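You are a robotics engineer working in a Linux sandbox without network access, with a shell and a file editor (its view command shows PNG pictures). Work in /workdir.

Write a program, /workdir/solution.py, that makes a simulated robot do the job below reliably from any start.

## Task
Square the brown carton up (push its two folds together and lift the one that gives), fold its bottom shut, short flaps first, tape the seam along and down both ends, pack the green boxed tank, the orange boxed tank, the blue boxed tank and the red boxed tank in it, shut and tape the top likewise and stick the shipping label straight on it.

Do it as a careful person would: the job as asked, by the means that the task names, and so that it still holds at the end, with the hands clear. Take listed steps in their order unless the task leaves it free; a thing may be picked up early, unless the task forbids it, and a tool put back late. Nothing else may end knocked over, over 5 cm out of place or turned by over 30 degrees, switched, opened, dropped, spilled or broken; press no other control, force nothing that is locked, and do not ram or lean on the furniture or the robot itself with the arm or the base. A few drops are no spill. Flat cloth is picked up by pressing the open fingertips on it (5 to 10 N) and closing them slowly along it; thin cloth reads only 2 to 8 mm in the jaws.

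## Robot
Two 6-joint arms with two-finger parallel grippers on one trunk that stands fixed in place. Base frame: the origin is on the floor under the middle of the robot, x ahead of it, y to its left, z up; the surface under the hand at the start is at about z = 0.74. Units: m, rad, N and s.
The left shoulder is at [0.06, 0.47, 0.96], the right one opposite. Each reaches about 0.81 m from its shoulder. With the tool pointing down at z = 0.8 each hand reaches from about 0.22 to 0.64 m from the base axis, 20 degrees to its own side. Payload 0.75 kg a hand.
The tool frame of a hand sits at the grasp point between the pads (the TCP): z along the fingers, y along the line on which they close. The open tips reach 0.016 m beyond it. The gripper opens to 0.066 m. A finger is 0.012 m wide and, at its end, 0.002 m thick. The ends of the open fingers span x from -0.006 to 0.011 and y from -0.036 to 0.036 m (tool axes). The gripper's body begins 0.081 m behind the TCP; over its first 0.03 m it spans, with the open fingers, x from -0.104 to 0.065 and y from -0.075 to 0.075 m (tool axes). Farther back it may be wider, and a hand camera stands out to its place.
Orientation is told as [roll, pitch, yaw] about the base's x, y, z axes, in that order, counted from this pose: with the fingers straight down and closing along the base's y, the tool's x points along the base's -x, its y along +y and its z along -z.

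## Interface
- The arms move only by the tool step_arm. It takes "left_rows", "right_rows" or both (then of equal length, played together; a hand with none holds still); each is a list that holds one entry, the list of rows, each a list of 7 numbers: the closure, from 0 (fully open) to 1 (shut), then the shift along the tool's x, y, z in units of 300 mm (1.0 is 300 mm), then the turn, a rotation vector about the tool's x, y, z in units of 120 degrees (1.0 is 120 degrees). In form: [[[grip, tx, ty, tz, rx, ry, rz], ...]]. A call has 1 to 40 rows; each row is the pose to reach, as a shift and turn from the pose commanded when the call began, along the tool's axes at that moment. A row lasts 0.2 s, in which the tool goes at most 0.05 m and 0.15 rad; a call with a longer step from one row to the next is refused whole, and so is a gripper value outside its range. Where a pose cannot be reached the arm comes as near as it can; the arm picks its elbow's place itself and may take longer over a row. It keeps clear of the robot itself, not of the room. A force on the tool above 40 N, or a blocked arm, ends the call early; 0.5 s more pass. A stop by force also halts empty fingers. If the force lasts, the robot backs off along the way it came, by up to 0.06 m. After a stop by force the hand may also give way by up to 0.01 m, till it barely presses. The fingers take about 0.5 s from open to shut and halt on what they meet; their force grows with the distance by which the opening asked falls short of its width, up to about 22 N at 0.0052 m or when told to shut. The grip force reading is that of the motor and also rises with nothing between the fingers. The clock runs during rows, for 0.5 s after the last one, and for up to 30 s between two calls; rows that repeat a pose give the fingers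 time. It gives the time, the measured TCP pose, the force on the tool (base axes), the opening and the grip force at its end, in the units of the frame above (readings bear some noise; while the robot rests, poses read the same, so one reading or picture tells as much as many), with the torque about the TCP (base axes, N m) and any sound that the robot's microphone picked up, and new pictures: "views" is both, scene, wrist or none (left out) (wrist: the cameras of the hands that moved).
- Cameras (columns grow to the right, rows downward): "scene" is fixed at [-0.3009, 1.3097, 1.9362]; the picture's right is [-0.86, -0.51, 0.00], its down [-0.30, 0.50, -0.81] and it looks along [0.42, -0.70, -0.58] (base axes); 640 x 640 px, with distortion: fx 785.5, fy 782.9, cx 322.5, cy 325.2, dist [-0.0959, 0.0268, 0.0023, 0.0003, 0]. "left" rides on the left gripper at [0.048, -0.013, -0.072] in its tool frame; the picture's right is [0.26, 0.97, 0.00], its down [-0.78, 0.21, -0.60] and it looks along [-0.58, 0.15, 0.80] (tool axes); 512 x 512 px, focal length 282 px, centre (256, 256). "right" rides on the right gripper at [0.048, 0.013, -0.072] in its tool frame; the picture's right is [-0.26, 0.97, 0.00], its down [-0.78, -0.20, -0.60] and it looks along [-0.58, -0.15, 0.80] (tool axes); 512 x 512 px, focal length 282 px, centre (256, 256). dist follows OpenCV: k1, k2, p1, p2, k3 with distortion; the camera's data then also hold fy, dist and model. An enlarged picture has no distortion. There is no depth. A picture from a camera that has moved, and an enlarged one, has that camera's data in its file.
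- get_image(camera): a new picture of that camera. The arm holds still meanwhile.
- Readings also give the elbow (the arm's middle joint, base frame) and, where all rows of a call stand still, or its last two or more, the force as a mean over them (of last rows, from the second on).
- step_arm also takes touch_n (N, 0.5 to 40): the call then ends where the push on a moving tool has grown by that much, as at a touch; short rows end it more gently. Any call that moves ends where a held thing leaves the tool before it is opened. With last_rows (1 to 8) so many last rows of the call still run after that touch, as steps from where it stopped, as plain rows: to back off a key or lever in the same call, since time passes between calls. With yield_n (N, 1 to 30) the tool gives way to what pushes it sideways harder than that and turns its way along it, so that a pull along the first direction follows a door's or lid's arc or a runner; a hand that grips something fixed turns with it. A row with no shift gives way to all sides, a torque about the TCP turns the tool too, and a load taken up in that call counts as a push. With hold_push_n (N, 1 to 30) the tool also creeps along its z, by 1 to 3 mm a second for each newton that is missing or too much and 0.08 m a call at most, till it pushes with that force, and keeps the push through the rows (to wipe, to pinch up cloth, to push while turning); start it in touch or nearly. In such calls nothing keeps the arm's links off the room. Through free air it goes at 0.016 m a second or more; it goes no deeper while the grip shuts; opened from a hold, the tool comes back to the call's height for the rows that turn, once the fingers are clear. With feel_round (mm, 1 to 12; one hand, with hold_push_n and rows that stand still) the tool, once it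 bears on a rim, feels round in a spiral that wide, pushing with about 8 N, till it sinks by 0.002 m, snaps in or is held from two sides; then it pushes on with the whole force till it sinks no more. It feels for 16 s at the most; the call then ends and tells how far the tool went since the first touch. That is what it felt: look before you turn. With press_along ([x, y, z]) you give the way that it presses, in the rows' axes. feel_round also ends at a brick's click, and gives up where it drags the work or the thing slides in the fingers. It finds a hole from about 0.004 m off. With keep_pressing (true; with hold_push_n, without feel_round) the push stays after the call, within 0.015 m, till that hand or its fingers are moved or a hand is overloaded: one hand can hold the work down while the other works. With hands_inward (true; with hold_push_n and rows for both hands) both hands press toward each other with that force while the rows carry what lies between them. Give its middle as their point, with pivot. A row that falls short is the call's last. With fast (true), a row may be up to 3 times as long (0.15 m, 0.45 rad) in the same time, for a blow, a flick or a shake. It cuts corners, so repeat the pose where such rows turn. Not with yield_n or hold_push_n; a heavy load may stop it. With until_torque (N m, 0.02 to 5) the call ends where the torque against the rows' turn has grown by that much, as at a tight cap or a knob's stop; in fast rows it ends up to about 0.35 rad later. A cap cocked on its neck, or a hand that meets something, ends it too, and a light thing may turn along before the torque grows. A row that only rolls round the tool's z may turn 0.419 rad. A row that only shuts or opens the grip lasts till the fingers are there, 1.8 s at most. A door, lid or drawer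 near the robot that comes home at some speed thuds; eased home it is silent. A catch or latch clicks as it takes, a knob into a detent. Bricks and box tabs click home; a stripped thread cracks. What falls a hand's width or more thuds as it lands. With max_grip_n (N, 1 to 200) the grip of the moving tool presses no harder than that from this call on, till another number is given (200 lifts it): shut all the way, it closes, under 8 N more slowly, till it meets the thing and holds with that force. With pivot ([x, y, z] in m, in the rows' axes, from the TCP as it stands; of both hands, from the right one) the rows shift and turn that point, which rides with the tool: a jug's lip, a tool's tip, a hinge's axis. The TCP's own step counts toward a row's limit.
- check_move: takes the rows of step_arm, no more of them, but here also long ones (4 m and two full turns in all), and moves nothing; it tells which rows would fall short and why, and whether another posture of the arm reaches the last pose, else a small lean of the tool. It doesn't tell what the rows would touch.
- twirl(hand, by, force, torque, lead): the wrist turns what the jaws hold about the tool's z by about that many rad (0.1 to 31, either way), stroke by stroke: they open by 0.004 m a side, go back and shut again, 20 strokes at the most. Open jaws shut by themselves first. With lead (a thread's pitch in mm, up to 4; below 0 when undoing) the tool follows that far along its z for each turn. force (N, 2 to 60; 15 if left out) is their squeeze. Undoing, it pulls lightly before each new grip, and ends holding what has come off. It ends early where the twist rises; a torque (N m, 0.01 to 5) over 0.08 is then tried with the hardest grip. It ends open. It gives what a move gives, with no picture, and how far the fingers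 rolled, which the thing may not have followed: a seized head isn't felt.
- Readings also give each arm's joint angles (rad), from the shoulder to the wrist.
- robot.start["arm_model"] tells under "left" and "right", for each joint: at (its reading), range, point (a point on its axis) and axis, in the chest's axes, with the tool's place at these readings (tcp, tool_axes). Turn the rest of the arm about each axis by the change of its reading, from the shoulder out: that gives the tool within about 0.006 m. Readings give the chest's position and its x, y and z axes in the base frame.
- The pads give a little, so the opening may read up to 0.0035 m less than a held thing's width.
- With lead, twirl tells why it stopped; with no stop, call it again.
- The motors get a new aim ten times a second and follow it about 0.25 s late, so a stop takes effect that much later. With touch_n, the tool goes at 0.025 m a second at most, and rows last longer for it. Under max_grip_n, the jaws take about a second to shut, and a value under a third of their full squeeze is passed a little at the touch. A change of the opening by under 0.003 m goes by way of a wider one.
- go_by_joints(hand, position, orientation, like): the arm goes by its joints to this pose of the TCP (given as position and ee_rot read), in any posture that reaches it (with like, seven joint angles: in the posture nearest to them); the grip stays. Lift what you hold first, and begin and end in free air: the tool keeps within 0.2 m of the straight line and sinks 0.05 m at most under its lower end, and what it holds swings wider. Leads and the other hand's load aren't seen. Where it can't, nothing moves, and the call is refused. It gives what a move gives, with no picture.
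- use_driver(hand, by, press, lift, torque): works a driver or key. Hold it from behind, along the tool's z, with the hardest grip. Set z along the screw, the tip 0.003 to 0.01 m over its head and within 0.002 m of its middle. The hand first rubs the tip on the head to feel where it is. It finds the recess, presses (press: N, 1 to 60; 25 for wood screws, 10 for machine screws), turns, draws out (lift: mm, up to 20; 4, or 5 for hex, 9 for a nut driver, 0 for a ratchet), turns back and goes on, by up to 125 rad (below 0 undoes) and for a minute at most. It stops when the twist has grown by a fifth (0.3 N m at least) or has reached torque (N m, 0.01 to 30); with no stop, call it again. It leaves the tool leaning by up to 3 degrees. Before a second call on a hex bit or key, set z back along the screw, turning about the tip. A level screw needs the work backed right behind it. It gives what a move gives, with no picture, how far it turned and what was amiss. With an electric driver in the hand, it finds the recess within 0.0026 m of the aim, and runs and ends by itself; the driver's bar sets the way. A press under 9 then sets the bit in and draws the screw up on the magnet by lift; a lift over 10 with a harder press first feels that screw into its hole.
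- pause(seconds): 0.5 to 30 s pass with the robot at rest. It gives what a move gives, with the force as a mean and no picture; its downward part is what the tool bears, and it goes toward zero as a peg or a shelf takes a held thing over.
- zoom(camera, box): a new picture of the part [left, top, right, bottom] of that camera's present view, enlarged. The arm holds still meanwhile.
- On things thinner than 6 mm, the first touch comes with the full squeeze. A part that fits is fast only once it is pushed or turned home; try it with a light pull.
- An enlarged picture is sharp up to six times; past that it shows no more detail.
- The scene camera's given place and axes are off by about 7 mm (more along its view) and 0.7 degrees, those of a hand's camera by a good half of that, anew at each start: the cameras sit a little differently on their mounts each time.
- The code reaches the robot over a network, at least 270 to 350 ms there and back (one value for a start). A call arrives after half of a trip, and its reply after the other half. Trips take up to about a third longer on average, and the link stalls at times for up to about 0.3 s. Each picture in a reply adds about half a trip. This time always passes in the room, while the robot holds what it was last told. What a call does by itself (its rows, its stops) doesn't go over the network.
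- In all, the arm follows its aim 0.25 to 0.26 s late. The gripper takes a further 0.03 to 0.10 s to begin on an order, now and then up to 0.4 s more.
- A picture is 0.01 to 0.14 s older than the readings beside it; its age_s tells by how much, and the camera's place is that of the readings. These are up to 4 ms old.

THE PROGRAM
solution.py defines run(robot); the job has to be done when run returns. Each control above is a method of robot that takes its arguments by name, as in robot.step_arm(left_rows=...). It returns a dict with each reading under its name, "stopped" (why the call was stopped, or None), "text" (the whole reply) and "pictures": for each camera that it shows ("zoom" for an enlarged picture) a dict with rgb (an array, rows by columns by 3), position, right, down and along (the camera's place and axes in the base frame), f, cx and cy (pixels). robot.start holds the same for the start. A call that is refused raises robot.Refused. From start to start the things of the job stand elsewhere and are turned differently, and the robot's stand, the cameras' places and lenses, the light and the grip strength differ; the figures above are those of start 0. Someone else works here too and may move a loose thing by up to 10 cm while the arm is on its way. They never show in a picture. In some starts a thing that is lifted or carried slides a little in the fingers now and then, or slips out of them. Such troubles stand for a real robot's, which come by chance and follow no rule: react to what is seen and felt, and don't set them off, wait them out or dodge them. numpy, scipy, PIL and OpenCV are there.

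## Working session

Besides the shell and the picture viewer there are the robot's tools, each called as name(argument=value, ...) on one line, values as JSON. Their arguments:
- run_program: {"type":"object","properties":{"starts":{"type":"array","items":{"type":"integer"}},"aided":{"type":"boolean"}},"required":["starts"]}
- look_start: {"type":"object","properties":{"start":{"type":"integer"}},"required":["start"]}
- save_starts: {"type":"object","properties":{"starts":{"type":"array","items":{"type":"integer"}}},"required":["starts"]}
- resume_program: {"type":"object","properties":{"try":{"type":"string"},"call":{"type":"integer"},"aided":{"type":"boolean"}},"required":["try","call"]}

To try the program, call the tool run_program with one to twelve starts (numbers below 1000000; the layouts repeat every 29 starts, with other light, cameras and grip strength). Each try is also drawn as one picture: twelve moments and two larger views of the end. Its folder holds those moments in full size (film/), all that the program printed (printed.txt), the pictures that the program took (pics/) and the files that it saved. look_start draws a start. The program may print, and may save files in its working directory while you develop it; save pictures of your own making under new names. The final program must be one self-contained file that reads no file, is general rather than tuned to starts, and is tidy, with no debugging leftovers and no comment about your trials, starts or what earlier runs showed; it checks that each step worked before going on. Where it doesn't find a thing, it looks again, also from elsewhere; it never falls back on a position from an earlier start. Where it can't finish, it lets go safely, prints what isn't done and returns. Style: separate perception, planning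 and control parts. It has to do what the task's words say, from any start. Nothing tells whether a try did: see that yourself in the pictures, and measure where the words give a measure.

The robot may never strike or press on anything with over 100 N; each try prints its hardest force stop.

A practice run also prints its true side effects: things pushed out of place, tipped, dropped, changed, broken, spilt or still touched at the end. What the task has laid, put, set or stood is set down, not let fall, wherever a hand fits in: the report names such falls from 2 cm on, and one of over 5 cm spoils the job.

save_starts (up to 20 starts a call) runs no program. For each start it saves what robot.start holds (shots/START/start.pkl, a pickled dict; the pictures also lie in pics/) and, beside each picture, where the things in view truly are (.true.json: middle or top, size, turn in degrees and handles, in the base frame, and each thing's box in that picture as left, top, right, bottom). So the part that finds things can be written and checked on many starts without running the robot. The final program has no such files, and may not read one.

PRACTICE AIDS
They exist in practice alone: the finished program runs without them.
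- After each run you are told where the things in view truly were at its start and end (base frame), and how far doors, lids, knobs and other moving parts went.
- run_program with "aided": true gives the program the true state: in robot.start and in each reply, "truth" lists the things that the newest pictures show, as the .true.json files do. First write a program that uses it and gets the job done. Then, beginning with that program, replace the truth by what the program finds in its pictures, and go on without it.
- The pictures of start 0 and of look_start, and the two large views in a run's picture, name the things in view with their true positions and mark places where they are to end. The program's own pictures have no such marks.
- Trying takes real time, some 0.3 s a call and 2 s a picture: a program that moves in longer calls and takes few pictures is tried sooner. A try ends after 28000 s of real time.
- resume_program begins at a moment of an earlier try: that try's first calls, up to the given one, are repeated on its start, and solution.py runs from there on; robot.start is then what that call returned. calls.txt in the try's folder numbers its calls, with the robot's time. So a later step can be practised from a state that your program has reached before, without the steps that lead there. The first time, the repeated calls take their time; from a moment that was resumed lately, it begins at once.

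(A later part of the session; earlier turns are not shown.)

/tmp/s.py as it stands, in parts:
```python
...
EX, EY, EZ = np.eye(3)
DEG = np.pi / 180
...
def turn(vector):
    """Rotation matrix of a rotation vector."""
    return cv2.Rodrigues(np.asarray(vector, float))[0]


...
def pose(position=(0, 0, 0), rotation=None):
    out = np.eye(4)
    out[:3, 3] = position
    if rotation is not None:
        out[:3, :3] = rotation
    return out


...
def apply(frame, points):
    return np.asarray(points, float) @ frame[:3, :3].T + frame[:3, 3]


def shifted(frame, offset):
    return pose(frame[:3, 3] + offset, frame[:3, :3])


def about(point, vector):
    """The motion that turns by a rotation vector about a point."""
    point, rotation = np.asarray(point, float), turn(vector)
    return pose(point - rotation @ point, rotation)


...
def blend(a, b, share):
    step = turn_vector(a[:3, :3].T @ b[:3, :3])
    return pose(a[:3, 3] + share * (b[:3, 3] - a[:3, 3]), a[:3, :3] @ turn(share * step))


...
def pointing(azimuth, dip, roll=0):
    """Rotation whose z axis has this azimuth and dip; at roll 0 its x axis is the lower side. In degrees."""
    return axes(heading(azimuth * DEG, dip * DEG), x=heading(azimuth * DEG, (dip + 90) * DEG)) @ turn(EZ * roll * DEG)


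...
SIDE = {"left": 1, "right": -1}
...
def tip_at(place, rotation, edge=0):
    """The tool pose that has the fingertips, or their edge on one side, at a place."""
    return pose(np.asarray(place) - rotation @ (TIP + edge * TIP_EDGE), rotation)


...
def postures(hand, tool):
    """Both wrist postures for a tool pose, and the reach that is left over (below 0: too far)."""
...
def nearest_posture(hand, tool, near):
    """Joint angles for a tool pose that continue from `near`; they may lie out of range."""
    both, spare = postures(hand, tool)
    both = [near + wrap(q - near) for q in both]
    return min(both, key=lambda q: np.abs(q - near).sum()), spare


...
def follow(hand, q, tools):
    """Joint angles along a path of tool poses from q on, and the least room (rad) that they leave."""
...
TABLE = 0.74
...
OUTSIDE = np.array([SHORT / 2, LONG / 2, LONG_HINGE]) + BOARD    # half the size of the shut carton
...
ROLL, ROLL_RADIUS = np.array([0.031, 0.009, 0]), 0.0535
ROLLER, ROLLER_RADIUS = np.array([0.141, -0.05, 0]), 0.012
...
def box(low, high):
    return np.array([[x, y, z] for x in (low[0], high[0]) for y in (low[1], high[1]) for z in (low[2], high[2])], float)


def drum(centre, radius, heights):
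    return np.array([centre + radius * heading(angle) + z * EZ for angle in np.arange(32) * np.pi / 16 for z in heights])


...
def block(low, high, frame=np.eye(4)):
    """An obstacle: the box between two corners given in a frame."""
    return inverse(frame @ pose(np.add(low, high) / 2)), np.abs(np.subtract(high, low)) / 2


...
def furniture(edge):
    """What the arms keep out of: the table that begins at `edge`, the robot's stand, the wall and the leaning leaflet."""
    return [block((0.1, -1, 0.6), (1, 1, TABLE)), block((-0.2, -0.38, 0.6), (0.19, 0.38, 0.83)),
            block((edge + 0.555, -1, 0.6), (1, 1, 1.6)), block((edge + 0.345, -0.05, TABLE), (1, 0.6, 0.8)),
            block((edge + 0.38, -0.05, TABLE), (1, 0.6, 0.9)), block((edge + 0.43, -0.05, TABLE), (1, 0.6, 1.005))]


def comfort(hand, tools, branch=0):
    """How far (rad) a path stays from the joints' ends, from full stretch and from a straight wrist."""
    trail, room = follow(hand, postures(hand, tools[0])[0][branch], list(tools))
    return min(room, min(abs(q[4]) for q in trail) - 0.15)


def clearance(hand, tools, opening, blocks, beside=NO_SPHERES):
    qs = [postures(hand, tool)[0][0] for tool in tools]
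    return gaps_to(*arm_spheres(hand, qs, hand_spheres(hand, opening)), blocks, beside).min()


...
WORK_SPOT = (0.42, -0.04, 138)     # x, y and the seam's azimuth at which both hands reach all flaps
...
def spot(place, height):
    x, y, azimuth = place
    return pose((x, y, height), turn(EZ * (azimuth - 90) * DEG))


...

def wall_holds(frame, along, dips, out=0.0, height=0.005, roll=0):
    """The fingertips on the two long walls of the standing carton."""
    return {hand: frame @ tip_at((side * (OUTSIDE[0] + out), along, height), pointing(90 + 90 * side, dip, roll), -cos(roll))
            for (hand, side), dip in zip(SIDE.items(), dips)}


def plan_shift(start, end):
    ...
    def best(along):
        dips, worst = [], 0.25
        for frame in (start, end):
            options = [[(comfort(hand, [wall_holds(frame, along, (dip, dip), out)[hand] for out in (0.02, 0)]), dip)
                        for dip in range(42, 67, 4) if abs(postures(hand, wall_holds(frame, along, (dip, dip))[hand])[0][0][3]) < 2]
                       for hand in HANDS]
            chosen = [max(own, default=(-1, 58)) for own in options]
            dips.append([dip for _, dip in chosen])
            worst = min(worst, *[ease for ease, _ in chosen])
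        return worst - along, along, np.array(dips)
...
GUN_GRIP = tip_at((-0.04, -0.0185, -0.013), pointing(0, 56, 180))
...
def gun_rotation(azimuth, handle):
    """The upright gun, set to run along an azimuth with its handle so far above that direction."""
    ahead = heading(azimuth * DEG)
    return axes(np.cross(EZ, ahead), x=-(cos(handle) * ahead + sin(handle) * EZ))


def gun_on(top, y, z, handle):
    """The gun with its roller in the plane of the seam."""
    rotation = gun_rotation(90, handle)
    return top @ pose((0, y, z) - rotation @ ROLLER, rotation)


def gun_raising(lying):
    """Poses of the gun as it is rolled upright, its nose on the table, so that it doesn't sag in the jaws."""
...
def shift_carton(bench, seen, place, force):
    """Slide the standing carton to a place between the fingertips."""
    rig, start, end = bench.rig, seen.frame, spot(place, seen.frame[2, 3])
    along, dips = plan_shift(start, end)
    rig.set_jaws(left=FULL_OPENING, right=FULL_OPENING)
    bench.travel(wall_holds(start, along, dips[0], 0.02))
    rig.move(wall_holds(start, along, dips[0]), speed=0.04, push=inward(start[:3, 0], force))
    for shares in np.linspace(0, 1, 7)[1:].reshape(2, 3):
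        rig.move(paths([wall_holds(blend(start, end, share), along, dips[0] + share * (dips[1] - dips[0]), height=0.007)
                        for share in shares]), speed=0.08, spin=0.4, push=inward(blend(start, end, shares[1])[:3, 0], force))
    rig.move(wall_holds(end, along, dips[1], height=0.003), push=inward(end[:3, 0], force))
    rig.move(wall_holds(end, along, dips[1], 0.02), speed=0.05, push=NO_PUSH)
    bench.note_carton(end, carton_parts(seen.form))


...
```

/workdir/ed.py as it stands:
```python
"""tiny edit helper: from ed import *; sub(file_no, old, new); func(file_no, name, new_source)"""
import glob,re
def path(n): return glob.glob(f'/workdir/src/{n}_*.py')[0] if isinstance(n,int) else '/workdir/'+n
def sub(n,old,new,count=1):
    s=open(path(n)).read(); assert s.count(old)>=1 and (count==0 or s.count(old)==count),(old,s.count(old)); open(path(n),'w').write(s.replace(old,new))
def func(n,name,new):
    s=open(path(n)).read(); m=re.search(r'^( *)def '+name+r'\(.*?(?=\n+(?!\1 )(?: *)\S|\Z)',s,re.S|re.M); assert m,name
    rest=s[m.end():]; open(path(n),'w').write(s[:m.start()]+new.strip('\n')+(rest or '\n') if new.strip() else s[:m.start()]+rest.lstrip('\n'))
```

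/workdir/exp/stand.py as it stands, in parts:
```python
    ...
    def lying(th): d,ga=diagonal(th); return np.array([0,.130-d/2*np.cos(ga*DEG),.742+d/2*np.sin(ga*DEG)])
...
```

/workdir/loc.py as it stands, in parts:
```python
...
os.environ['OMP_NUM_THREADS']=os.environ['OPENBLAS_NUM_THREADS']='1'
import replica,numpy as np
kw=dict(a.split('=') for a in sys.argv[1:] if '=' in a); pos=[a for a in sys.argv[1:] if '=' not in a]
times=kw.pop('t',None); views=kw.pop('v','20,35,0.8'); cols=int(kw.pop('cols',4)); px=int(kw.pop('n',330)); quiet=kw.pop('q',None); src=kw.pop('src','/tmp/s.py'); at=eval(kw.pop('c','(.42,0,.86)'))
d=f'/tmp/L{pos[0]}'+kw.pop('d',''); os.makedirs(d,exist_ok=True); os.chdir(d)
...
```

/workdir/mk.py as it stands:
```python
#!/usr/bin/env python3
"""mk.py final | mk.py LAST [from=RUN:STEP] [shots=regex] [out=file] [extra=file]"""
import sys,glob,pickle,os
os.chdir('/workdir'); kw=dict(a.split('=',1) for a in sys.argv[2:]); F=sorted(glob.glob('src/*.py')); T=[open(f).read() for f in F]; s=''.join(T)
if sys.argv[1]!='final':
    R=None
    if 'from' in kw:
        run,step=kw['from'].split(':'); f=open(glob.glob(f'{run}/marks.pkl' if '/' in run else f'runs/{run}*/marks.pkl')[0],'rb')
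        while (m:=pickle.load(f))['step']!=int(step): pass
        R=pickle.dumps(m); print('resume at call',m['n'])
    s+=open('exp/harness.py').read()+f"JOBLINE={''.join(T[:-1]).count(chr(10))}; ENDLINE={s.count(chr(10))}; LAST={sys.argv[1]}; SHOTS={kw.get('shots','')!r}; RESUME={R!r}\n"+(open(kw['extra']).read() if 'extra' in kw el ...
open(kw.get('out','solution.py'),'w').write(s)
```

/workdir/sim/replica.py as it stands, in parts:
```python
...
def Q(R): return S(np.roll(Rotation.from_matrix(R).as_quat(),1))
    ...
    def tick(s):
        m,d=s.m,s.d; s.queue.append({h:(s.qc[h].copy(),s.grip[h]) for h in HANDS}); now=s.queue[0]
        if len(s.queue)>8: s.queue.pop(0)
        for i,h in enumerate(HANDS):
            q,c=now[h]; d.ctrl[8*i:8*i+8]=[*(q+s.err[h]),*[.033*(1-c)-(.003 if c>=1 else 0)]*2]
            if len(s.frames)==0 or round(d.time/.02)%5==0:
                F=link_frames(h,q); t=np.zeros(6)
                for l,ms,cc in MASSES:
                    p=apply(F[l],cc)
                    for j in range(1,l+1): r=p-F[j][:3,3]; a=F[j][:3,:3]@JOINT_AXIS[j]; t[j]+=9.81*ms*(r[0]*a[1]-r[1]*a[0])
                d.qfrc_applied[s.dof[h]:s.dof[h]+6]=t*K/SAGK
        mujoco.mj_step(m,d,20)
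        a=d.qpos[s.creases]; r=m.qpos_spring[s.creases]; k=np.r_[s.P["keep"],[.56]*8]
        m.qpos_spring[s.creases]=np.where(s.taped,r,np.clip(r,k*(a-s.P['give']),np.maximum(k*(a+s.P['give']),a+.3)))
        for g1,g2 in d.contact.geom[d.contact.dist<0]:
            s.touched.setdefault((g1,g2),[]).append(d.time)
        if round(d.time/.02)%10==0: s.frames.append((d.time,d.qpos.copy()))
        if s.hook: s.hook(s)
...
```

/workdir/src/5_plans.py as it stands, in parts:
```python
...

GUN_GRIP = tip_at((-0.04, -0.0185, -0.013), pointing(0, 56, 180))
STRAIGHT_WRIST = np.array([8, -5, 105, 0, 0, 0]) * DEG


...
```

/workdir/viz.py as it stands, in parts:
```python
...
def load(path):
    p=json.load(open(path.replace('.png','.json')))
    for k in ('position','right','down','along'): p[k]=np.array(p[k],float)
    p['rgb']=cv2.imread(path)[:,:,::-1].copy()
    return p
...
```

View /tmp/m.png

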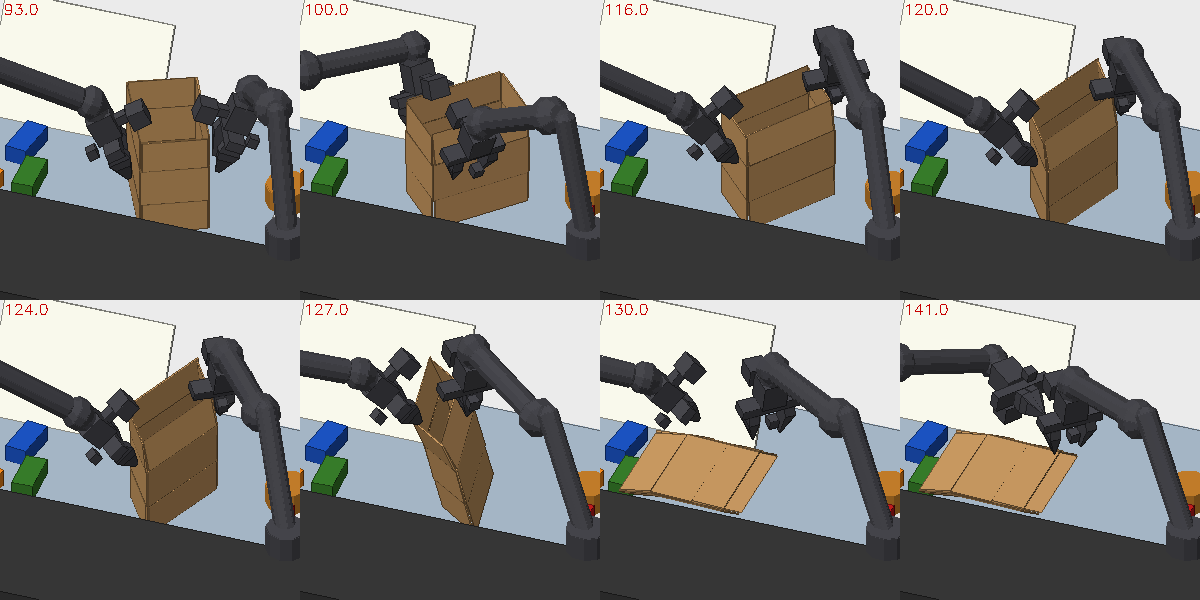

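```bash
cd /workdir && cat exp/stand.py exp/tape.py; grep -l "126" exp/*.py
```

```text
TABLE=.74; LONG=.25; SHORT=.16
def diagonal(th):
    c=np.array([LONG+SHORT*np.cos(th*DEG),SHORT*np.sin(th*DEG)]); return np.linalg.norm(c),np.arctan2(c[1],c[0])/DEG
def pop(g,M):
    u=M[:3,1]; pl=[.008,0,.016]
    L=lambda y,z: M@at_pt([0,y,z],aim(-90,72,180),pl); R=lambda y,z,d=80: M@at_pt([0,y,z],aim(90,d,0),[-.002,0,.016])
    g.jump('left',L(.135,.79)); g.jump('right',R(-.297,.79))
    g.move({'left':L(.135,.75),'right':R(-.297,.752)}); g.move({'left':L(.135,.7405),'right':R(-.297,.7425)},speed=.02)
    yl=apply(inverse(M)@g['left'].tool,pl)[1]; yb=yl-.253
    g.move({'right':R(yl-.411,.7425)},speed=.03)
    g.move({h:g[h].goal for h in HANDS},push={'left':-8*u,'right':8*u})
    g.move({'right':R(yl-.411,.76)},speed=.03); pts(g,'up')
    still=[[[0,0,0,0,0,0,0]]*14]
    for f in(26,7): g.take(g.robot.step_arm(left_rows=still,right_rows=still,hold_push_n=f,hands_inward=True)); pts(g,f)
    arc=lambda a,dy=0:R(yb+dy-.163*np.cos(a*DEG)-.003*np.sin(a*DEG),.736+.161*np.sin(a*DEG),76)
    last=8
    for th,f in((25,9),(75,2)):
        g.move({'right':[arc(a) for a in np.linspace(last,th,6)[1:]],'left':[g['left'].goal]*5},speed=.06,push={'right':f*u,'left':-f*u}); pts(g,th); last=th
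    g.move({'right':[arc(a,-.004) for a in np.linspace(70,20,6)]+[arc(20,-.02)],'left':[g['left'].goal]*7},speed=.08,push={'right':0*u,'left':0*u}); pts(g,'rest')
    g.move({'left':shifted(g['left'].goal,.06*EZ+.01*u),'right':shifted(g['right'].goal,.04*EZ)}); pts(g,'free')
def cradle(hand,th,tilt,dip,gap,middle,back=0):
    """tool pose (carton frame) whose jaws cradle this hand's fold"""
    s=1 if hand=='left' else -1; span,ga=diagonal(th)
    up,low=(th-ga+tilt,ga-tilt) if s>0 else (ga-tilt,th-ga+tilt)
    a,b=np.tan(min(89,up+dip)*DEG),np.tan(max(0,low-dip)*DEG); depth=gap/(a+b)
    corner=np.array(middle)+s*(span/2+.003+back)*np.array([0,np.cos(tilt*DEG),-np.sin(tilt*DEG)])
    R=aim(-90*s,dip,-90*s); n=R[:,1]*np.sign(R[2,1])
    return at_pt(corner+depth*R[:,2]+n*(gap/2-depth*b),R)
def stand_up(g,M,over=130):
    u=M[:3,1]
    def lying(th): d,ga=diagonal(th); return np.array([0,.130-d/2*np.cos(ga*DEG),.742+d/2*np.sin(ga*DEG)])
    def both(th,tilt,dips,gaps,mid,back=0): return {h:M@cradle(h,th,tilt,dips[i],gaps[i],mid,back) for i,h in enumerate(HANDS)}
    W=(.066,.066); K0=both(25,diagonal(25)[1],(58,70),W,lying(25),.006)
    K0['right']=shifted(K0['right'],-.016*u)
    for h in HANDS: g.jump(h,shifted(K0[h],.045*EZ))
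    K0['left'][2,3]-=.0025
    g.move({h:shifted(K0[h],.01*EZ) for h in HANDS}); g.move(K0,speed=.02); pts(g,'K0')
    K1=both(32,diagonal(32)[1],(58,70),W,lying(32)); K1['left'][2,3]-=.0015
    g.move(K1,speed=.04,push={'left':-4*u,'right':4*u}); pts(g,'K1')
    mid=lambda th:[0,-.08,.748+LONG*np.sin(diagonal(th)[1]*DEG)]
    for th,dips,gaps,f in((50,(50,50),(.066,.06),3),(68,(25,25),(.05,.04),3),(76,(15,15),(.04,.04),3)):
        g.move(both(th,0,dips,gaps,mid(th)),speed=.08,spin=.5,opening=dict(zip(HANDS,gaps)),push={'left':-f*u,'right':f*u}); pts(g,th)
    def rolled(a,z,th):
        m=[-.05*a/90,-.08,z]; return {h:about(apply(M,m),u*a*DEG)@T@about([.003,0,.016],-EY*20*DEG*np.sin(a*DEG)) for h,T in both(th,0,[15*np.cos(a*DEG)]*2,gaps,m).items()}
    g.move(zipped([rolled(*k) for k in((5,.93,78),(30,.95,83),(60,.95,90),(90,.94,97),(90,.872,101))]),speed=.1,spin=.6); pts(g,'rolled')
    P0=apply(M,[-.05,-.08,.87]); P=np.array([.39,P0[1]-.02,.869]); v=heading(72*DEG)
    g.move(zipped([corners(P0+k*(P-P0),100+10*k,90-22*k,.03) for k in(.5,1)]),speed=.08,spin=.45,opening=O(.03),push={'left':-2*v,'right':2*v}); pts(g,'turned')
    g.move(zipped([corners(P,a,68,.025) for a in np.linspace(110,126,4)]),speed=.05,opening=O(.025)); pts(g,'over')
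    g.move(zipped([corners(P,a,68,.025) for a in np.linspace(126,70,8)]+[corners(P,70,68,.025,.02)]),speed=.05,push=O(0*EY)); pts(g,'released')
def frame(g): c=tr(g,'brown carton'); return pose([*c['centre'][:2],0],turn(EZ*(c['yaw']+90)*DEG))
def corners(P,th,phi,gap,back=0,dip=20):
    half=(LONG*heading((phi-th/2)*DEG)+SHORT*heading((phi+th/2)*DEG))/2
    half=half+(back+.003/np.sin(th/2*DEG)-gap/2/np.tan(th/2*DEG))*heading(phi*DEG)
    return {'left':at_pt(P+half,aim(phi-180,dip,180)),'right':at_pt(P-half,aim(phi,dip,180))}
def zipped(steps): return {h:[s[h] for s in steps] for h in steps[0]}
SIDE={'left':1,'right':-1}
def O(w): return {h:w for h in HANDS}
def spot(x,y,az): return pose([x,y,0],turn(EZ*(az-90)*DEG))
def standing(g,near=155):
    c=tr(g,'brown carton'); az=c['yaw']+180; th=wall_angle(g) or 90
    p=np.array(c['centre'])+.0815*heading((az-180+th)*DEG); return spot(p[0],p[1],near+wrap(az-near,180))
def sides(N,z,out): return {h:N@at_pt([s*(.083+out),0,z],aim(90+90*s,20,180),[.008,0,.016]) for h,s in SIDE.items()}
def squeeze(N,f): return {h:-f*s*N[:3,0] for h,s in SIDE.items()}
def align(g,M,N,z):
    g.sync(*HANDS)
    g.move(zipped([sides(M,z,.08),sides(M,z,.02)]),opening=O(.066)); g.move(sides(M,z,0),speed=.04,push=squeeze(M,3)); pts(g,'squeezed')
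    for k in(1,2):
        g.move(zipped([sides(blend(M,N,(k-j)/2),z+.002,0) for j in(.66,.33,0)]),speed=.08,spin=.4,push=squeeze(blend(M,N,k/2),3))
    g.move(sides(N,z-.002,0)); g.move(sides(N,z,.03),speed=.05,push=squeeze(N,0)); pts(g,'aligned')
def shut(g,N,rim):
    N=shifted(N,rim*EZ); X=N[:3,0]
    def near(a,r,lift=0): return N@at_pt([0,.125-r*np.sin(a*DEG)+(.006+lift)*np.cos(a*DEG),r*np.cos(a*DEG)+(.006+lift)*np.sin(a*DEG)],aim(-90,48))
    R=lambda x,y,z,dip,az=0: N@at_pt([x,y,z],aim(az,dip))
    L=lambda x,y,z,dip=22,az=190: N@at_pt([x,y,z],aim(az,dip,180),[-.002,0,.016])
    B=carton_block(N,rim+.085); g.move({},opening={'right':0})
    g.travel('left',near(0,.06,.02),B); g.travel('right',R(0,-.175,.055,60),B); pts(g,'ready')
    far=lambda a,r,dip,lift=0: R(.005,-.125+r*np.sin(a*DEG)-(.005+lift)*np.cos(a*DEG),r*np.cos(a*DEG)+(.005+lift)*np.sin(a*DEG),dip)
    g.move({'left':[near(a,.055) for a in(0,20,45)],'right':[far(0,.055,62,.012),far(20,.055,66,.003),far(45,.058,70)]},speed=.05); pts(g,45)
    g.move({'left':[near(a,r) for a,r in((65,.053),(85,.05),(105,.048),(125,.046))],'right':[far(a,r,d) for a,r,d in((65,.058,74),(85,.056,78),(105,.055,78),(126,.055,78))]},speed=.05,push=O(-4*EZ))
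    g.take(g.robot.pause(seconds=7)); pts(g,'creased')
    g.move({'left':[near(a,r) for a,r in((100,.048),(70,.05),(45,.055),(0,.09))],'right':[far(a,r,78) for a,r in((100,.055),(70,.056),(50,.065))]+[R(0,0,.05,78)]},speed=.08,push=O(0*EZ)); pts(g,'let go')
    g.move({'right':R(0,0,0,78),'left':near(0,.09,.04)},opening={'left':0}); g.move({},opening={'right':.066})
    g.move({'right':R(-.003,0,-.034,78)},speed=.03,push={'right':-3*EZ}); pts(g,'both held')
    g.travel('left',L(.11,.05,.1,10),B); pts(g,'left off')
    g.move({'left':[L(.072,.05,.092,6),L(.058,.05,.081,6),L(.04,.05,.074,7)]},speed=.04); pts(g,'20')
    g.move({'left':[L(.02,.05,.069,8),L(.006,.05,.063,10)]},speed=.04,push={'left':-4*EZ}); pts(g,'trapped'); shot(g,(.4,-.04,.9),.45)
    g.move({'right':[R(-.008,0,-.015,78),R(-.015,0,0.01,78),R(-.025,0,.06,75),R(-.04,0,.12,70)]},speed=.06); pts(g,'risen')
    shut_long(g,N)
def shut_long(g,N):
    R=lambda x,y,z,dip,az=0: N@at_pt([x,y,z],aim(az,dip))
    L=lambda x,y,z,dip=22,az=190: N@at_pt([x,y,z],aim(az,dip,180),[-.002,0,.016])
    edge=lambda a,up=0: L(.08-.081*np.sin(a*DEG)-.018,.05,.0035+.081*np.cos(a*DEG)+.003+up,np.interp(a,(40,90),(12,21)))
    def face(s,a,r,up=0):
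        x,z=.08-r*np.sin(a*DEG)+(.004+up)*np.cos(a*DEG),.0035+r*np.cos(a*DEG)+(.004+up)*np.sin(a*DEG)
        return L(x,.03,z,32) if s>0 else R(-x,.03,z+.004,np.interp(a,(30,90),(28,38)),20)
    g.move({'left':[edge(a) for a in(50,60,75,90)]},speed=.05); pts(g,'one shut')
    g.move({'right':[R(-.08,0,.12,70,10),R(-.14,.03,.12,70,20),R(-.14,.04,.1,50,20),face(-1,0,.06,.03)]},opening={'right':.04})
    g.move({'left':[edge(a) for a in(75,60,45)]+[edge(45,.01),face(1,45,.056,.02)]},speed=.08,push={'left':0*EZ}); pts(g,'let go')
    g.move({'left':[face(1,a,.056) for a in(45,60,75,91)]},speed=.06,push={'left':-4*EZ},opening={'left':.04}); pts(g,'again')
    g.move({'right':[face(-1,a,.058) for a in(0,20,40,60,75,93)],'left':[g['left'].goal]*6},speed=.05,push={'left':-10*EZ,'right':-3*EZ}); pts(g,'shut')
    g.take(g.robot.pause(seconds=5)); shot(g,(.4,-.04,.9),.45)
    g.move({h:[face(s,a,.057) for a in(75,60,45)]+[face(s,45,.057,.03)] for h,s in SIDE.items()},speed=.08,push=O(0*EZ)); pts(g,'half open')
def sides(N,z,out): return {h:N@at_pt([s*(.083+out),0,z],aim(90+90*s,58,0),[-.002,0,.016]) for h,s in SIDE.items()}
def realign(g,M,N,z,top):
    g.move({},opening=O(.066))
    for h,T in sides(M,z,.025).items(): g.travel(h,T,carton_block(M,top))
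    g.move(sides(M,z,0),speed=.04,push=squeeze(M,3)); pts(g,'squeezed')
    g.move(zipped([sides(blend(M,N,k),z+.001,0) for k in(.33,.66,1)]),speed=.08,spin=.4,push=squeeze(N,3))
    g.move(sides(N,z-.002,0)); g.move(sides(N,z,.025),speed=.05,push=squeeze(N,0)); pts(g,'aligned')
GRIP=at_pt([-.04,-.0185,-.013],aim(0,56,180))
GUNBALLS=np.array([[.031,.009,0,.06],[.137,-.043,0,.032],[.095,-.025,0,.035],[-.09,-.018,0,.02],[-.135,-.018,0,.02]])
def gst(g,tag):
    G=inverse(GRIP); N=g.extra['N']
    pts(g,tag,('left',)); log('    roller',mm(apply(inverse(N)@g['right'].tool@G,ROLLER)),'F',(g['right'].force@N[:3,:3]).round(),g['right'].width,gun_line(g,G).split('off')[-1])
def take_gun(g,blocks):
    h='right'; t=tr(g,'red tape gun') or dict(centre=[.459,-.316,.769],yaw=2); G0=pose(t['centre'],turn(EZ*t['yaw']*DEG)); g.extra['G0']=G0
    T=G0@GRIP; g.move({},opening={h:.045}); g.travel(h,shifted(T,.05*EZ),blocks); g.move({h:T},speed=.06); g.settle(h); look(g,h); g.move({},opening={h:0})
    G=inverse(GRIP); gst(g,'gripped')
    g[h].load=(0.33,apply(G,[0.02,-0.01,0])); g[h].cargo=np.c_[apply(G,GUNBALLS[:,:3]),GUNBALLS[:,3]]
    g.move({h:shifted(T,[0,.01,.05])},speed=.05); gst(g,'up'); g.move({h:shifted(T,[0,.01,.15])},speed=.08,rest=5); gst(g,'up'); look(g,h); shot(g,(.45,-.3,.9),.4)
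def gun_at(N,y,z,psi,x=0): R=gun_rot(90,psi); return N@pose(np.array([x,y,z])-R@ROLLER,R)@GRIP
def hold(N,x,y,z,dip=60,az=-90): return N@at_pt([x,y,z],aim(az,dip),[.008,0,.016])

def flip(g,h):
    q=g[h].aim; s=np.sign(q[4]); a=np.r_[q[:3],0,.3*s,q[3]+q[5]]; b=a*[1,1,1,1,-1,1]
    g.move({h:[forward(h,x) for x in np.r_[joint_line(q,a,.015),joint_line(a,b,.015)]]}); log('flip',(b/DEG).round(),(g[h].aim/DEG).round(),(g[h].q/DEG).round()); gst(g,'flipped')
def stroke(g,N,top):
    h='right'; N=shifted(N,top*EZ); g.extra['N']=N; t=N[:3,1]; B=carton_block(N,top+.06); S=lambda y:shot(g,apply(N,[0,y,0]),.25)
    g.travel(h,gun_at(N,-.17,-.05,160),B); g.travel('left',hold(N,-.003,.085,.07),B); gst(g,'ready')
    g.move({'left':hold(N,-.003,.085,.025)},speed=.05,opening={'left':.066}); g.move({'left':hold(N,0,.085,0)},speed=.03,opening={'left':.04},push={'left':-14*EZ}); gst(g,'held')
    g.move({h:gun_at(N,-.139,-.05,160)},speed=.03); g.move({h:g[h].goal},push={h:9*t},rest=3); gst(g,'pressed')
    g.move({h:gun_at(N,-.139,-.005,160)},speed=.03); gst(g,'climbed')
    g.move({h:[gun_at(N,-.139,.01,150),gun_at(N,-.135,.02,125),gun_at(N,-.12,.018,98)]},speed=.03,push={h:1*t}); gst(g,'corner'); S(-.12)
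    g.move({h:[gun_at(N,-.11,.011,92),gun_at(N,-.01,.011,90)]},speed=.03,push={h:2*t-6*EZ}); gst(g,'middle'); S(-.1)
    g.move({'left':[hold(N,0,.085,.04)]},speed=.05,push={'left':0*EZ},opening={'left':.066})
    g.travel('left',hold(N,.062,0.02,.02,50,-160),carton_block(N,top)); g.move({'left':hold(N,.062,0.02,0,50,-160)},speed=.03,push={'left':-10*EZ}); gst(g,'side')
    g.move({h:[gun_at(N,.06,.011,80),gun_at(N,.124,.011,65)]},speed=.03); gst(g,'end'); S(.12)
    g.move({h:[gun_at(N,.135,.008,45),gun_at(N,.141,-.003,20)]},speed=.03,push={h:-2*t}); gst(g,'round')
    g.move({h:[gun_at(N,.139,-.05,15)]},speed=.03,push={h:-7*t}); gst(g,'down'); S(.12)
    g.move({h:[gun_at(N,.15,-.05,40),gun_at(N,.15,-.05,75)]},speed=.03,push={h:0*t}); gst(g,'cut')
    g.move({h:[gun_at(N,.19,-.05,65)]},speed=.05); gst(g,'off'); S(.12)

def roller_true(g):
    t=tr(g,'red tape gun'); G=g['right'].tool@inverse(GRIP); N=shifted(standing(g),g.extra['N'][2,3]*EZ)
    if not t: return mm(apply(inverse(N)@G,ROLLER)),'est'
    c,hd=apply(inverse(G),[t['centre'],t['handles'][0]]); a,b=unit([.0935,.018,0]),unit(c-hd)
    return mm(apply(inverse(N)@G,c+turn(np.cross(a,b))@ROLLER)),mm(apply(inverse(N)@G,ROLLER))
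def roll_to(g,N,pts_,**k):
    g.robot._q=True
    for y,z,psi in pts_:
        g.move({'right':gun_at(N,y,z,psi)},speed=.04,**k)
        pickle.dump(dict(n=g.robot.n,arms={h:vars(a) for h,a in g.arms.items()},extra=g.extra),MARKS); MARKS.flush()
        log(g.robot.n,mm([y,z]),psi,*roller_true(g),(g['right'].force@N[:3,:3]).round().astype(int)[1:],g['right'].width,g.robot.last.get('heard') or '')
def regrip(g):
    global GRIP
    t=tr(g,'red tape gun'); G=g['right'].tool@inverse(GRIP)
    c,hd=apply(inverse(G),[t['centre'],t['handles'][0]]); a,b=unit([.0935,.018,0]),unit(c-hd)
    GRIP=inverse(pose(c,turn(np.cross(a,b)*[0,1,1])))@GRIP; g.extra['GRIP']=GRIP; log('regrip',mm(c),(np.cross(a,b)/DEG).round(1))
exp/stand.py
```

```bash
cd /workdir && grep -n "def aim" -A3 exp/dev.py; ./loc.py 0 show t=108,114,115.5,117 v=138,10,0.6/48,89,0.6 n=280
```

```text
9:def aim(az,dip,roll=0): return axes(heading(az*DEG,dip*DEG),x=heading(az*DEG,(dip+90)*DEG))@turn(EZ*roll*DEG)
10-def at_pt(P,R,pt=(0.003,0,0.016)): return pose(np.asarray(P)-R@np.asarray(pt),R)
11-def mm(v,n=0): return np.round(np.asarray(v)*1000,n) if n else np.round(np.asarray(v)*1000).astype(int)
12-def truth_line(T):
```

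View /tmp/m.png

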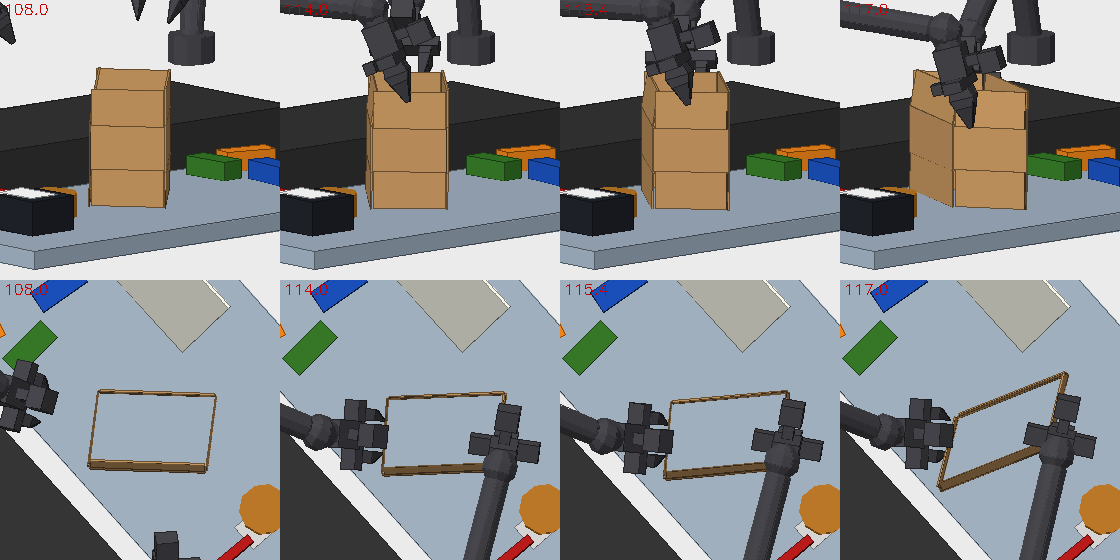

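```bash
cd /workdir && python3 - <<'E'
from ed import *
func(5,'wall_holds','''
def wall_holds(frame, along, dips, out=0.0, rise=0.0):
    """The fingertips on the two long walls of the standing carton, so high that the wrists clear its flaps."""
    return {hand: frame @ tip_at((side * (OUTSIDE[0] + out), along, 0.028 + rise), pointing(90 + 90 * side, dip), -1)
            for (hand, side), dip in zip(SIDE.items(), dips)}
''')
sub(5,'range(42, 67, 4)','range(42, 63, 4)')
sub(7,'height=0.007','rise=0.002'); sub(7,'height=0.003','rise=-0.002')
E
./mk.py 8 out=/tmp/s.py && (./loc.py 0 & ./loc.py 3; wait)
```

```text
STEP 0 call 0 0s | seen 9s [440 70] 0 [2] | STEP 1 call 4 9s | seen 15s [442 69] 0 [2] | seen 52s [441 54] 0 [22] | seen 88s [402 -51] 207 [0 0 0 0 0 0 0 0 0] | seen 107s [421 -44] 138 [-4 0 0 0 0 0 0 0 0] | STEP 2 call 49 107s | FAIL 64 Trouble('the force on the tool passed its limit') shut_bottom:334 fold_flaps:228 move:1140 play:1178 147s
CONTACTS left.finger0~table@27.7-59.4 left.finger1~table@27.7-27.7 right.finger1~table@28.7-33.2 feeder~gun.roller@28.8-31.8 carton.back-bottom~right.cam@130.8-134.6
MOVED carton 148 gun 10
sim 147s wall 17s
STEP 0 call 0 0s | seen 9s [441 73] 12 [2] | STEP 1 call 4 9s | seen 30s [453 78] 5 [2] | seen 66s [454 63] 5 [22] | seen 102s [404 -43] 208 [-2 0 0 0 0 0 0 0 0] | seen 121s [420 -41] 138 [-5 0 0 0 0 0 0 0 0] | STEP 2 call 54 121s | STEP 3 call 79 190s | seen 200s [424 -47] 139 [-2 52 89 52 89 3 0 0 0] | FAIL 90 Trouble("the right hand can't reach where it has to go") tape_bottom:338 tape_seam:326 take_gun:261 move:1137 rows_for:1034 219s
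CONTACTS left.finger0~tank.green@38.4-71.8 left.finger1~table@41.8-52.6 right.finger1~table@42.8-47.3 left.finger0~table@47.4-73.9 carton.back-bottom~right.cam@145.7-156.8
MOVED carton 148 gun 30 green 21
sim 219s wall 23s
```

```bash
cd /workdir && sed -n '228p;261p' src/7_job.py; ./loc.py 0 show t=129,131,133,135,139,142,145,146.5 v=138,12,0.45 'c=(.42,-.04,.96)' n=280
```

```text
    rig.move({"left": [on_long_edge("left", rim, angle) for angle in (50, 60, 75, 90)]}, speed=0.05, opening={"right": 0})
    rig.move({"right": [frame @ GUN_GRIP for frame in raising]}, speed=0.1, spin=0.5)
```

View /tmp/m.png

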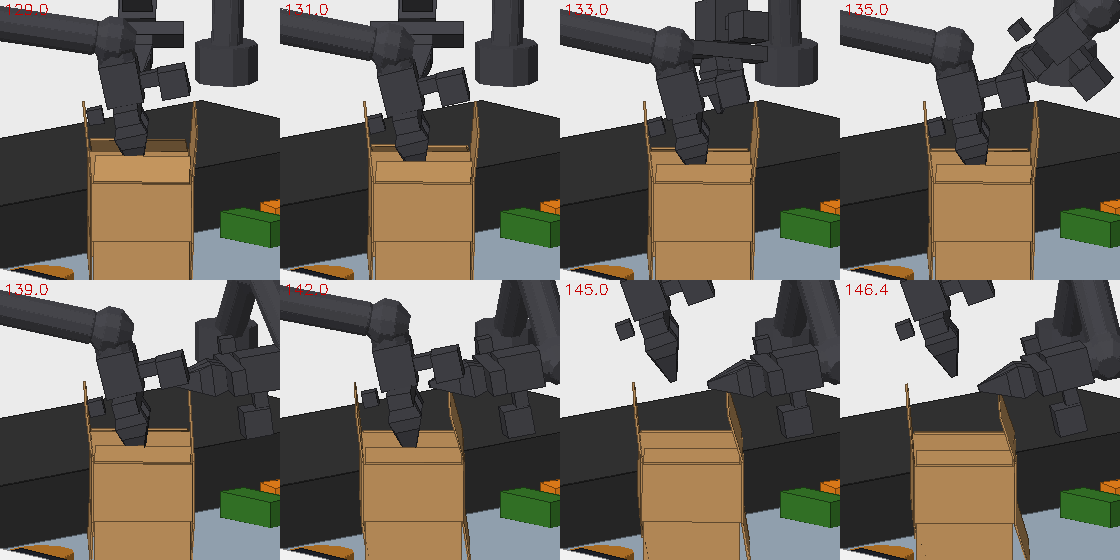

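```bash
cd /workdir && python3 - <<'E'
from ed import *
sub('sim/replica.py','k=np.r_[s.P["keep"],[.56]*8]','k=np.r_[s.P["keep"],[.67]*8]; give=np.r_[s.P["give"],[.28]*8]')
sub('sim/replica.py',"k*(a-s.P['give']),np.maximum(k*(a+s.P['give'])","k*(a-give),np.maximum(k*(a+give)")
E
cat > /tmp/d2.py <<'E'
import sys; sys.path.insert(0,'/workdir/exp')
from recs import *
L=json.load(open('sim/layouts.json'))
for n in '0123458':
    c,y=L[n]['gun']; G=pose(c,turn(EZ*y*DEG)); P=[shifted(G@GUN_GRIP,.07*EZ)]+[f@GUN_GRIP for f in gun_raising(G)]
    q=postures('right',P[0])[0][1]; Q=[]
    for T in P: q,sp=nearest_posture('right',T,q); Q.append(q)
    print(n,c[:2],y,*[(Q[i]/DEG).round().astype(int) for i in(0,1,5,8,12)])
E
python3 /tmp/d2.py; cat exp/s1.py exp/s2.py | head -60
```

```text
0 [0.459, -0.316] 2.0 [ 29   8 138 104 -15  98] [ 29  22 138  53 -18 151] [ 21  10 124 193 -26  33] [ 10  10 111 217 -52  37] [  1  10 102 241 -71  62]
1 [0.583, -0.36] -3.0 [ 16  21 115 138 -15  57] [ 16  32 115  94 -10 102] [ 11  26  97 192 -38  29] [  3  30  80 212 -65  41] [ -4  34  66 237 -82  72]
2 [0.613, -0.293] -6.0 [ 24  29 101 139 -26  64] [ 24  38 101 122 -19  83] [ 19  34  83 186 -43  44] [ 11  37  66 209 -66  53] [  4  41  52 237 -79  81]
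3 [0.517, -0.274] -3.0 [ 32  18 121 123 -23  86] [ 32  29 121  93 -19 117] [ 25  21 107 185 -32  48] [ 15  21  95 213 -54  48] [  7  21  87 240 -69  70]
4 [0.509, -0.416] 2.0 [  6  10 134 136  -3  47] [  6  24 134 191  12  -7] [  3  14 117 203 -32   8] [ -5  17 100 215 -62  27] [-12  21  87 237 -84  60]
5 [0.509, -0.311] -3.0 [ 28  14 126 118 -19  87] [ 28  27 127  78 -17 129] [ 20  17 112 188 -31  41] [ 11  18  99 214 -55  43] [  2  19  90 240 -72  67]
8 [0.654, -0.337] 12.0 [  10   31   96 -177  -19   -4] [  10   40   96 -175  -10   -6] [   8   40   74 -162  -48   14] [   3   49   47 -148  -78   42] [  -2   63   11 -123  -95   94]
def run(robot):
    g=begin(robot); M=frame(g)
    if wall_angle(g)<5: pop(g,M)
    g.move({h:shifted(g[h].goal,[0,0,.95-g[h].goal[2,3]]) for h in HANDS})
    shot(g); M=frame(g); mark(g,'rest')
    S=stand_up(g,M); shot(g); mark(g,'stood',dict(M=M))
    P=apply(M,[0,-.08,.869]); P[0]=.41; O=lambda w:{h:w for h in HANDS}
    g.move(corners(P,105,105,.025),speed=.05,opening=O(.025)); pts(g,105); last=105
    for th,wait in((125,0),(125,10),(140,0),(150,0)):
        g.move(zipped([corners(P,a,108,.025) for a in np.linspace(last,th,6)]),speed=.05,push={'left':-3*EY,'right':3*EY}); pts(g,th)
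        if wait: g.robot.pause(seconds=wait); pts(g,'waited')
        if th==150: shot(g)
        a=th; last=50
        g.move(zipped([corners(P,a,108,.025) for a in np.linspace(th,last,8)]),speed=.05,push=O(0*EY)); pts(g,'released')
    shot(g); mark(g,'square',dict(P=P))
def run(robot):
    g=begin(robot); stand_up(g,frame(g))
    N=spot(.39,-.04,155); align(g,standing(g,200),N,.875); N=standing(g); g.extra['N']=N; log(N[:2,3])
    shut(g,N,.918); shot(g,(.4,-.04,.9))
```

```bash
cd /workdir && cat > /tmp/d2.py <<'E'
import sys; sys.path.insert(0,'/workdir/exp')
from recs import *
L=json.load(open('sim/layouts.json'))
ST=[(-.18,-.05,138),(-.14,-.052,138),(-.14,.015,135),(-.117,.017,100),(-.02,.012,90),(.1,.012,65),(.14,-.052,28),(.15,-.055,80),(.24,-.055,60)]
for roll in(180,0):
  grip=tip_at((-0.04, -0.0185, -0.013), pointing(0, 56, roll))
  for z in(.925,.847):
    top=spot(WORK_SPOT,z); P=[gun_on(top,*s)@grip for s in ST]; B=[block(-OUTSIDE*(1,1,4),OUTSIDE*(1,1,0),top)]
    print(roll,z,*[f"{(postures('right',T)[0][0][2:]/DEG).round().astype(int)}{clearance('right',[T],.022,B)*1000:.0f}/{clearance('right',[T],.022,furniture(.245))*1000:.0f}" for T in P])
E
python3 /tmp/d2.py | sed 's/  */ /g'
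```

```text
180 0.925 [ 47 70 70 -39]198/47 [ 62 73 65 -45]159/77 [ 56 67 68 -35]193/85 [ 75 38 45 -35]188/183 [84 7 33 -8]186/226 [ 71 -50 53 34]178/272 [ 45 -77 75 29]163/109 [ 83 -47 38 48]124/217 [ 42 -57 68 38]200/196
180 0.847 [ 52 73 67 -49]198/47 [ 65 77 63 -55]159/77 [ 64 72 63 -47]193/85 [ 87 50 34 -51]188/150 [ 96 12 18 -14]186/198 [ 83 -60 45 49]178/195 [ 49 -79 73 39]163/31 [ 92 -64 30 68]124/141 [ 54 -63 61 51]200/118
0 0.925 [ 51 70 70 140]187/76 [ 64 73 65 134]149/106 [ 58 67 67 144]177/112 [ 77 39 44 143]172/183 [ 86 7 31 171]168/226 [ 73 -51 52 -145]165/251 [ 49 -77 75 -149]145/106 [ 85 -48 37 -131]109/191 [ 46 -58 67 -140]185/178
0 0.847 [ 55 74 67 130]187/76 [ 67 78 63 123]149/106 [ 67 73 63 131]177/112 [ 88 51 34 127]172/151 [ 98 13 17 165]168/199 [ 85 -61 44 -130]165/174 [ 52 -80 73 -139]145/28 [ 93 -65 30 -110]109/114 [ 57 -63 61 -127]185/100
```

```bash
cd /workdir && python3 - <<'E'
from ed import *
sub(5,'''GUN_GRIP = tip_at((-0.04, -0.0185, -0.013), pointing(0, 56, 180))
STRAIGHT_WRIST = np.array([8, -5, 105, 0, 0, 0]) * DEG
''','''GUN_NECK = np.array([-0.04, -0.0185, -0.013])     # where the fingertips hold the handle
''')
func(5,'gun_raising','''
def gun_raising(lying, swivel):
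    """Poses of the gun as it is swivelled, tipped and rolled upright, its nose on the table, so that it doesn't sag in the jaws."""
    hull = np.vstack([drum(ROLLER, ROLLER_RADIUS, (-0.029, 0.027)), drum(ROLL, ROLL_RADIUS, (-0.026, 0.025)),
                      box((-0.041, -0.034, -0.029), (0, 0.021, -0.027))])
    swivelled = shifted(lying @ about(ROLLER, swivel * DEG * EZ), 0.012 * EY)
    tipped, upright = swivelled @ about(GUN_NECK, 14 * DEG * EY), pose(rotation=gun_rotation(180, 80))
    poses = [lying, swivelled]
    for share in np.linspace(0, 1, 11):
        rotation = blend(tipped, upright, share)[:3, :3]
        frame = pose(apply(swivelled, GUN_NECK) - rotation @ GUN_NECK + share * np.array([0.6 - lying[0, 3], 0.06, 0]) / 2, rotation)
        frame[2, 3] += TABLE + 0.001 - apply(frame, hull)[:, 2].min() + 0.2 * max(0, share - 0.65)
        poses.append(frame)
    return poses


def plan_gun_grasp(lying):
    """The grip, the hand's way down to the handle and the gun's way up, such that the wrist can follow."""
    def plan(dip, cant, swivel):
        grip, raising = tip_at(GUN_NECK, pointing(0, dip, 180)), gun_raising(lying, swivel)
        tool = lying @ about(GUN_NECK * (1, 1, 0), cant * DEG * EX) @ grip
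        descent = [shifted(tool, 0.055 * EZ), tool]
        ease = comfort("right", descent + [frame @ grip for frame in raising[1:]])
        return min(ease, 0.06) - 0.002 * abs(dip - 56) - 0.004 * abs(cant) + 0.0005 * swivel, grip, descent, raising
    plans = [plan(dip, cant, swivel) for dip in (56, 60, 52) for cant in (0, -4, 4) for swivel in (0, -12, -24)]
    return max(plans, key=lambda option: option[0])
''')
E
cat > /tmp/d2.py <<'E'
import sys,time; sys.path.insert(0,'/workdir/exp')
from recs import *
t=time.time()
for y in(-.27,-.32,-.37,-.42,-.46):
  print(y,*[' '.join(f"{plan_gun_grasp(pose((x,y,.769),turn(EZ*yaw*DEG)))[0]*100:3.0f}" for yaw in(-12,-4,4,12)) for x in(.46,.52,.58,.65)],sep=' | ')
print((time.time()-t)/80)
E
python3 /tmp/d2.py
```

```text
-0.27 |   6   6   5   5 |   6   6   5   4 |   6   6   6   3 |   6   6   6   6
-0.32 |   6   5   5   4 |   6   5   4  -2 |   6   6   4  -2 |   6   6   6   3
-0.37 |   6   5   5   2 |   6   5   2  -7 |   6   4  -1  -8 |   6   6   5 -103
-0.42 |   5   5   2 -101 |   5   3  -4 -106 |   5   1  -8 -101 |   6   5   1 -103
-0.46 |   5   2 -49 -102 |   5  -1 -17 -107 |   4  -4 -100 -102 |   5   5 -102 -102
0.09741323888301849
```

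```bash
cd /workdir && python3 - <<'E'
from ed import *
func(5,'plan_gun_grasp','''
def plan_gun_grasp(lying):
    """The grip, the hand's way down to the handle and the gun's way up, such that the wrist can follow."""
    def plan(dip, cant, skew, swivel):
        grip, raising = tip_at(GUN_NECK, pointing(0, dip, 180)), gun_raising(lying, skew + swivel)
        tool = lying @ about(GUN_NECK * (1, 1, 0), np.array([cant, 0, skew]) * DEG) @ grip
        descent = [shifted(tool, 0.055 * EZ), tool]
        ease = comfort("right", descent + [frame @ grip for frame in raising[1:]])
        return min(ease, 0.05) - np.abs([dip - 56, cant, skew, swivel]) @ (0.002, 0.004, 0.003, 0.0005), grip, descent, raising, (dip,cant,skew,swivel,round(ease*100))
    return max((plan(*option) for option in product((56, 60, 52), (0, -4, 4), (0, -6, -12, -18), (0, -12))), key=lambda option: option[0])
''')
sub(1,'import re\n','import re\nfrom itertools import product\n')
E
cat > /tmp/d2.py <<'E'
import sys,time; sys.path.insert(0,'/workdir/exp')
from recs import *
for y in(-.32,-.37,-.42,-.46):
  print(y,*[' '.join(str(plan_gun_grasp(pose((x,y,.769),turn(EZ*yaw*DEG)))[-1]).replace(' ','') for yaw in(-4,4,12)) for x in(.46,.52,.58,.65)],sep=' | ')
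E
python3 /tmp/d2.py
```

```text
-0.32 | (56,0,0,0,5) (56,0,0,-12,7) (52,0,0,-12,5) | (56,0,0,-12,13) (52,0,0,-12,5) (56,-4,-6,-12,6) | (56,0,0,0,10) (56,0,-6,0,7) (60,-4,-6,0,5) | (56,0,0,0,15) (56,0,0,0,6) (60,0,-6,0,14)
-0.37 | (56,0,0,-12,9) (52,0,0,-12,8) (52,0,-6,-12,7) | (56,0,0,-12,6) (52,-4,0,-12,5) (56,0,-18,0,6) | (52,0,0,-12,6) (56,0,-12,0,7) (60,-4,-12,0,6) | (56,0,0,0,7) (60,0,0,-12,10) (60,0,-12,0,13)
-0.42 | (52,0,0,-12,10) (52,0,-6,-12,8) (52,0,-12,-12,6) | (56,-4,0,-12,5) (52,-4,-6,-12,5) (56,-4,-18,-12,5) | (52,0,-6,-12,6) (56,0,-18,0,7) (60,-4,-18,0,5) | (60,0,0,0,11) (60,0,-6,0,10) (60,-4,-12,0,9)
-0.46 | (52,0,-6,-12,10) (52,0,-12,-12,8) (52,0,-18,-12,5) | (56,-4,-6,-12,6) (52,-4,-12,-12,6) (52,-4,-18,-12,3) | (56,0,-12,0,5) (56,-4,-18,0,9) (60,-4,-18,0,-1) | (60,0,0,-12,7) (60,0,-12,0,11) (60,0,-18,0,11)
```

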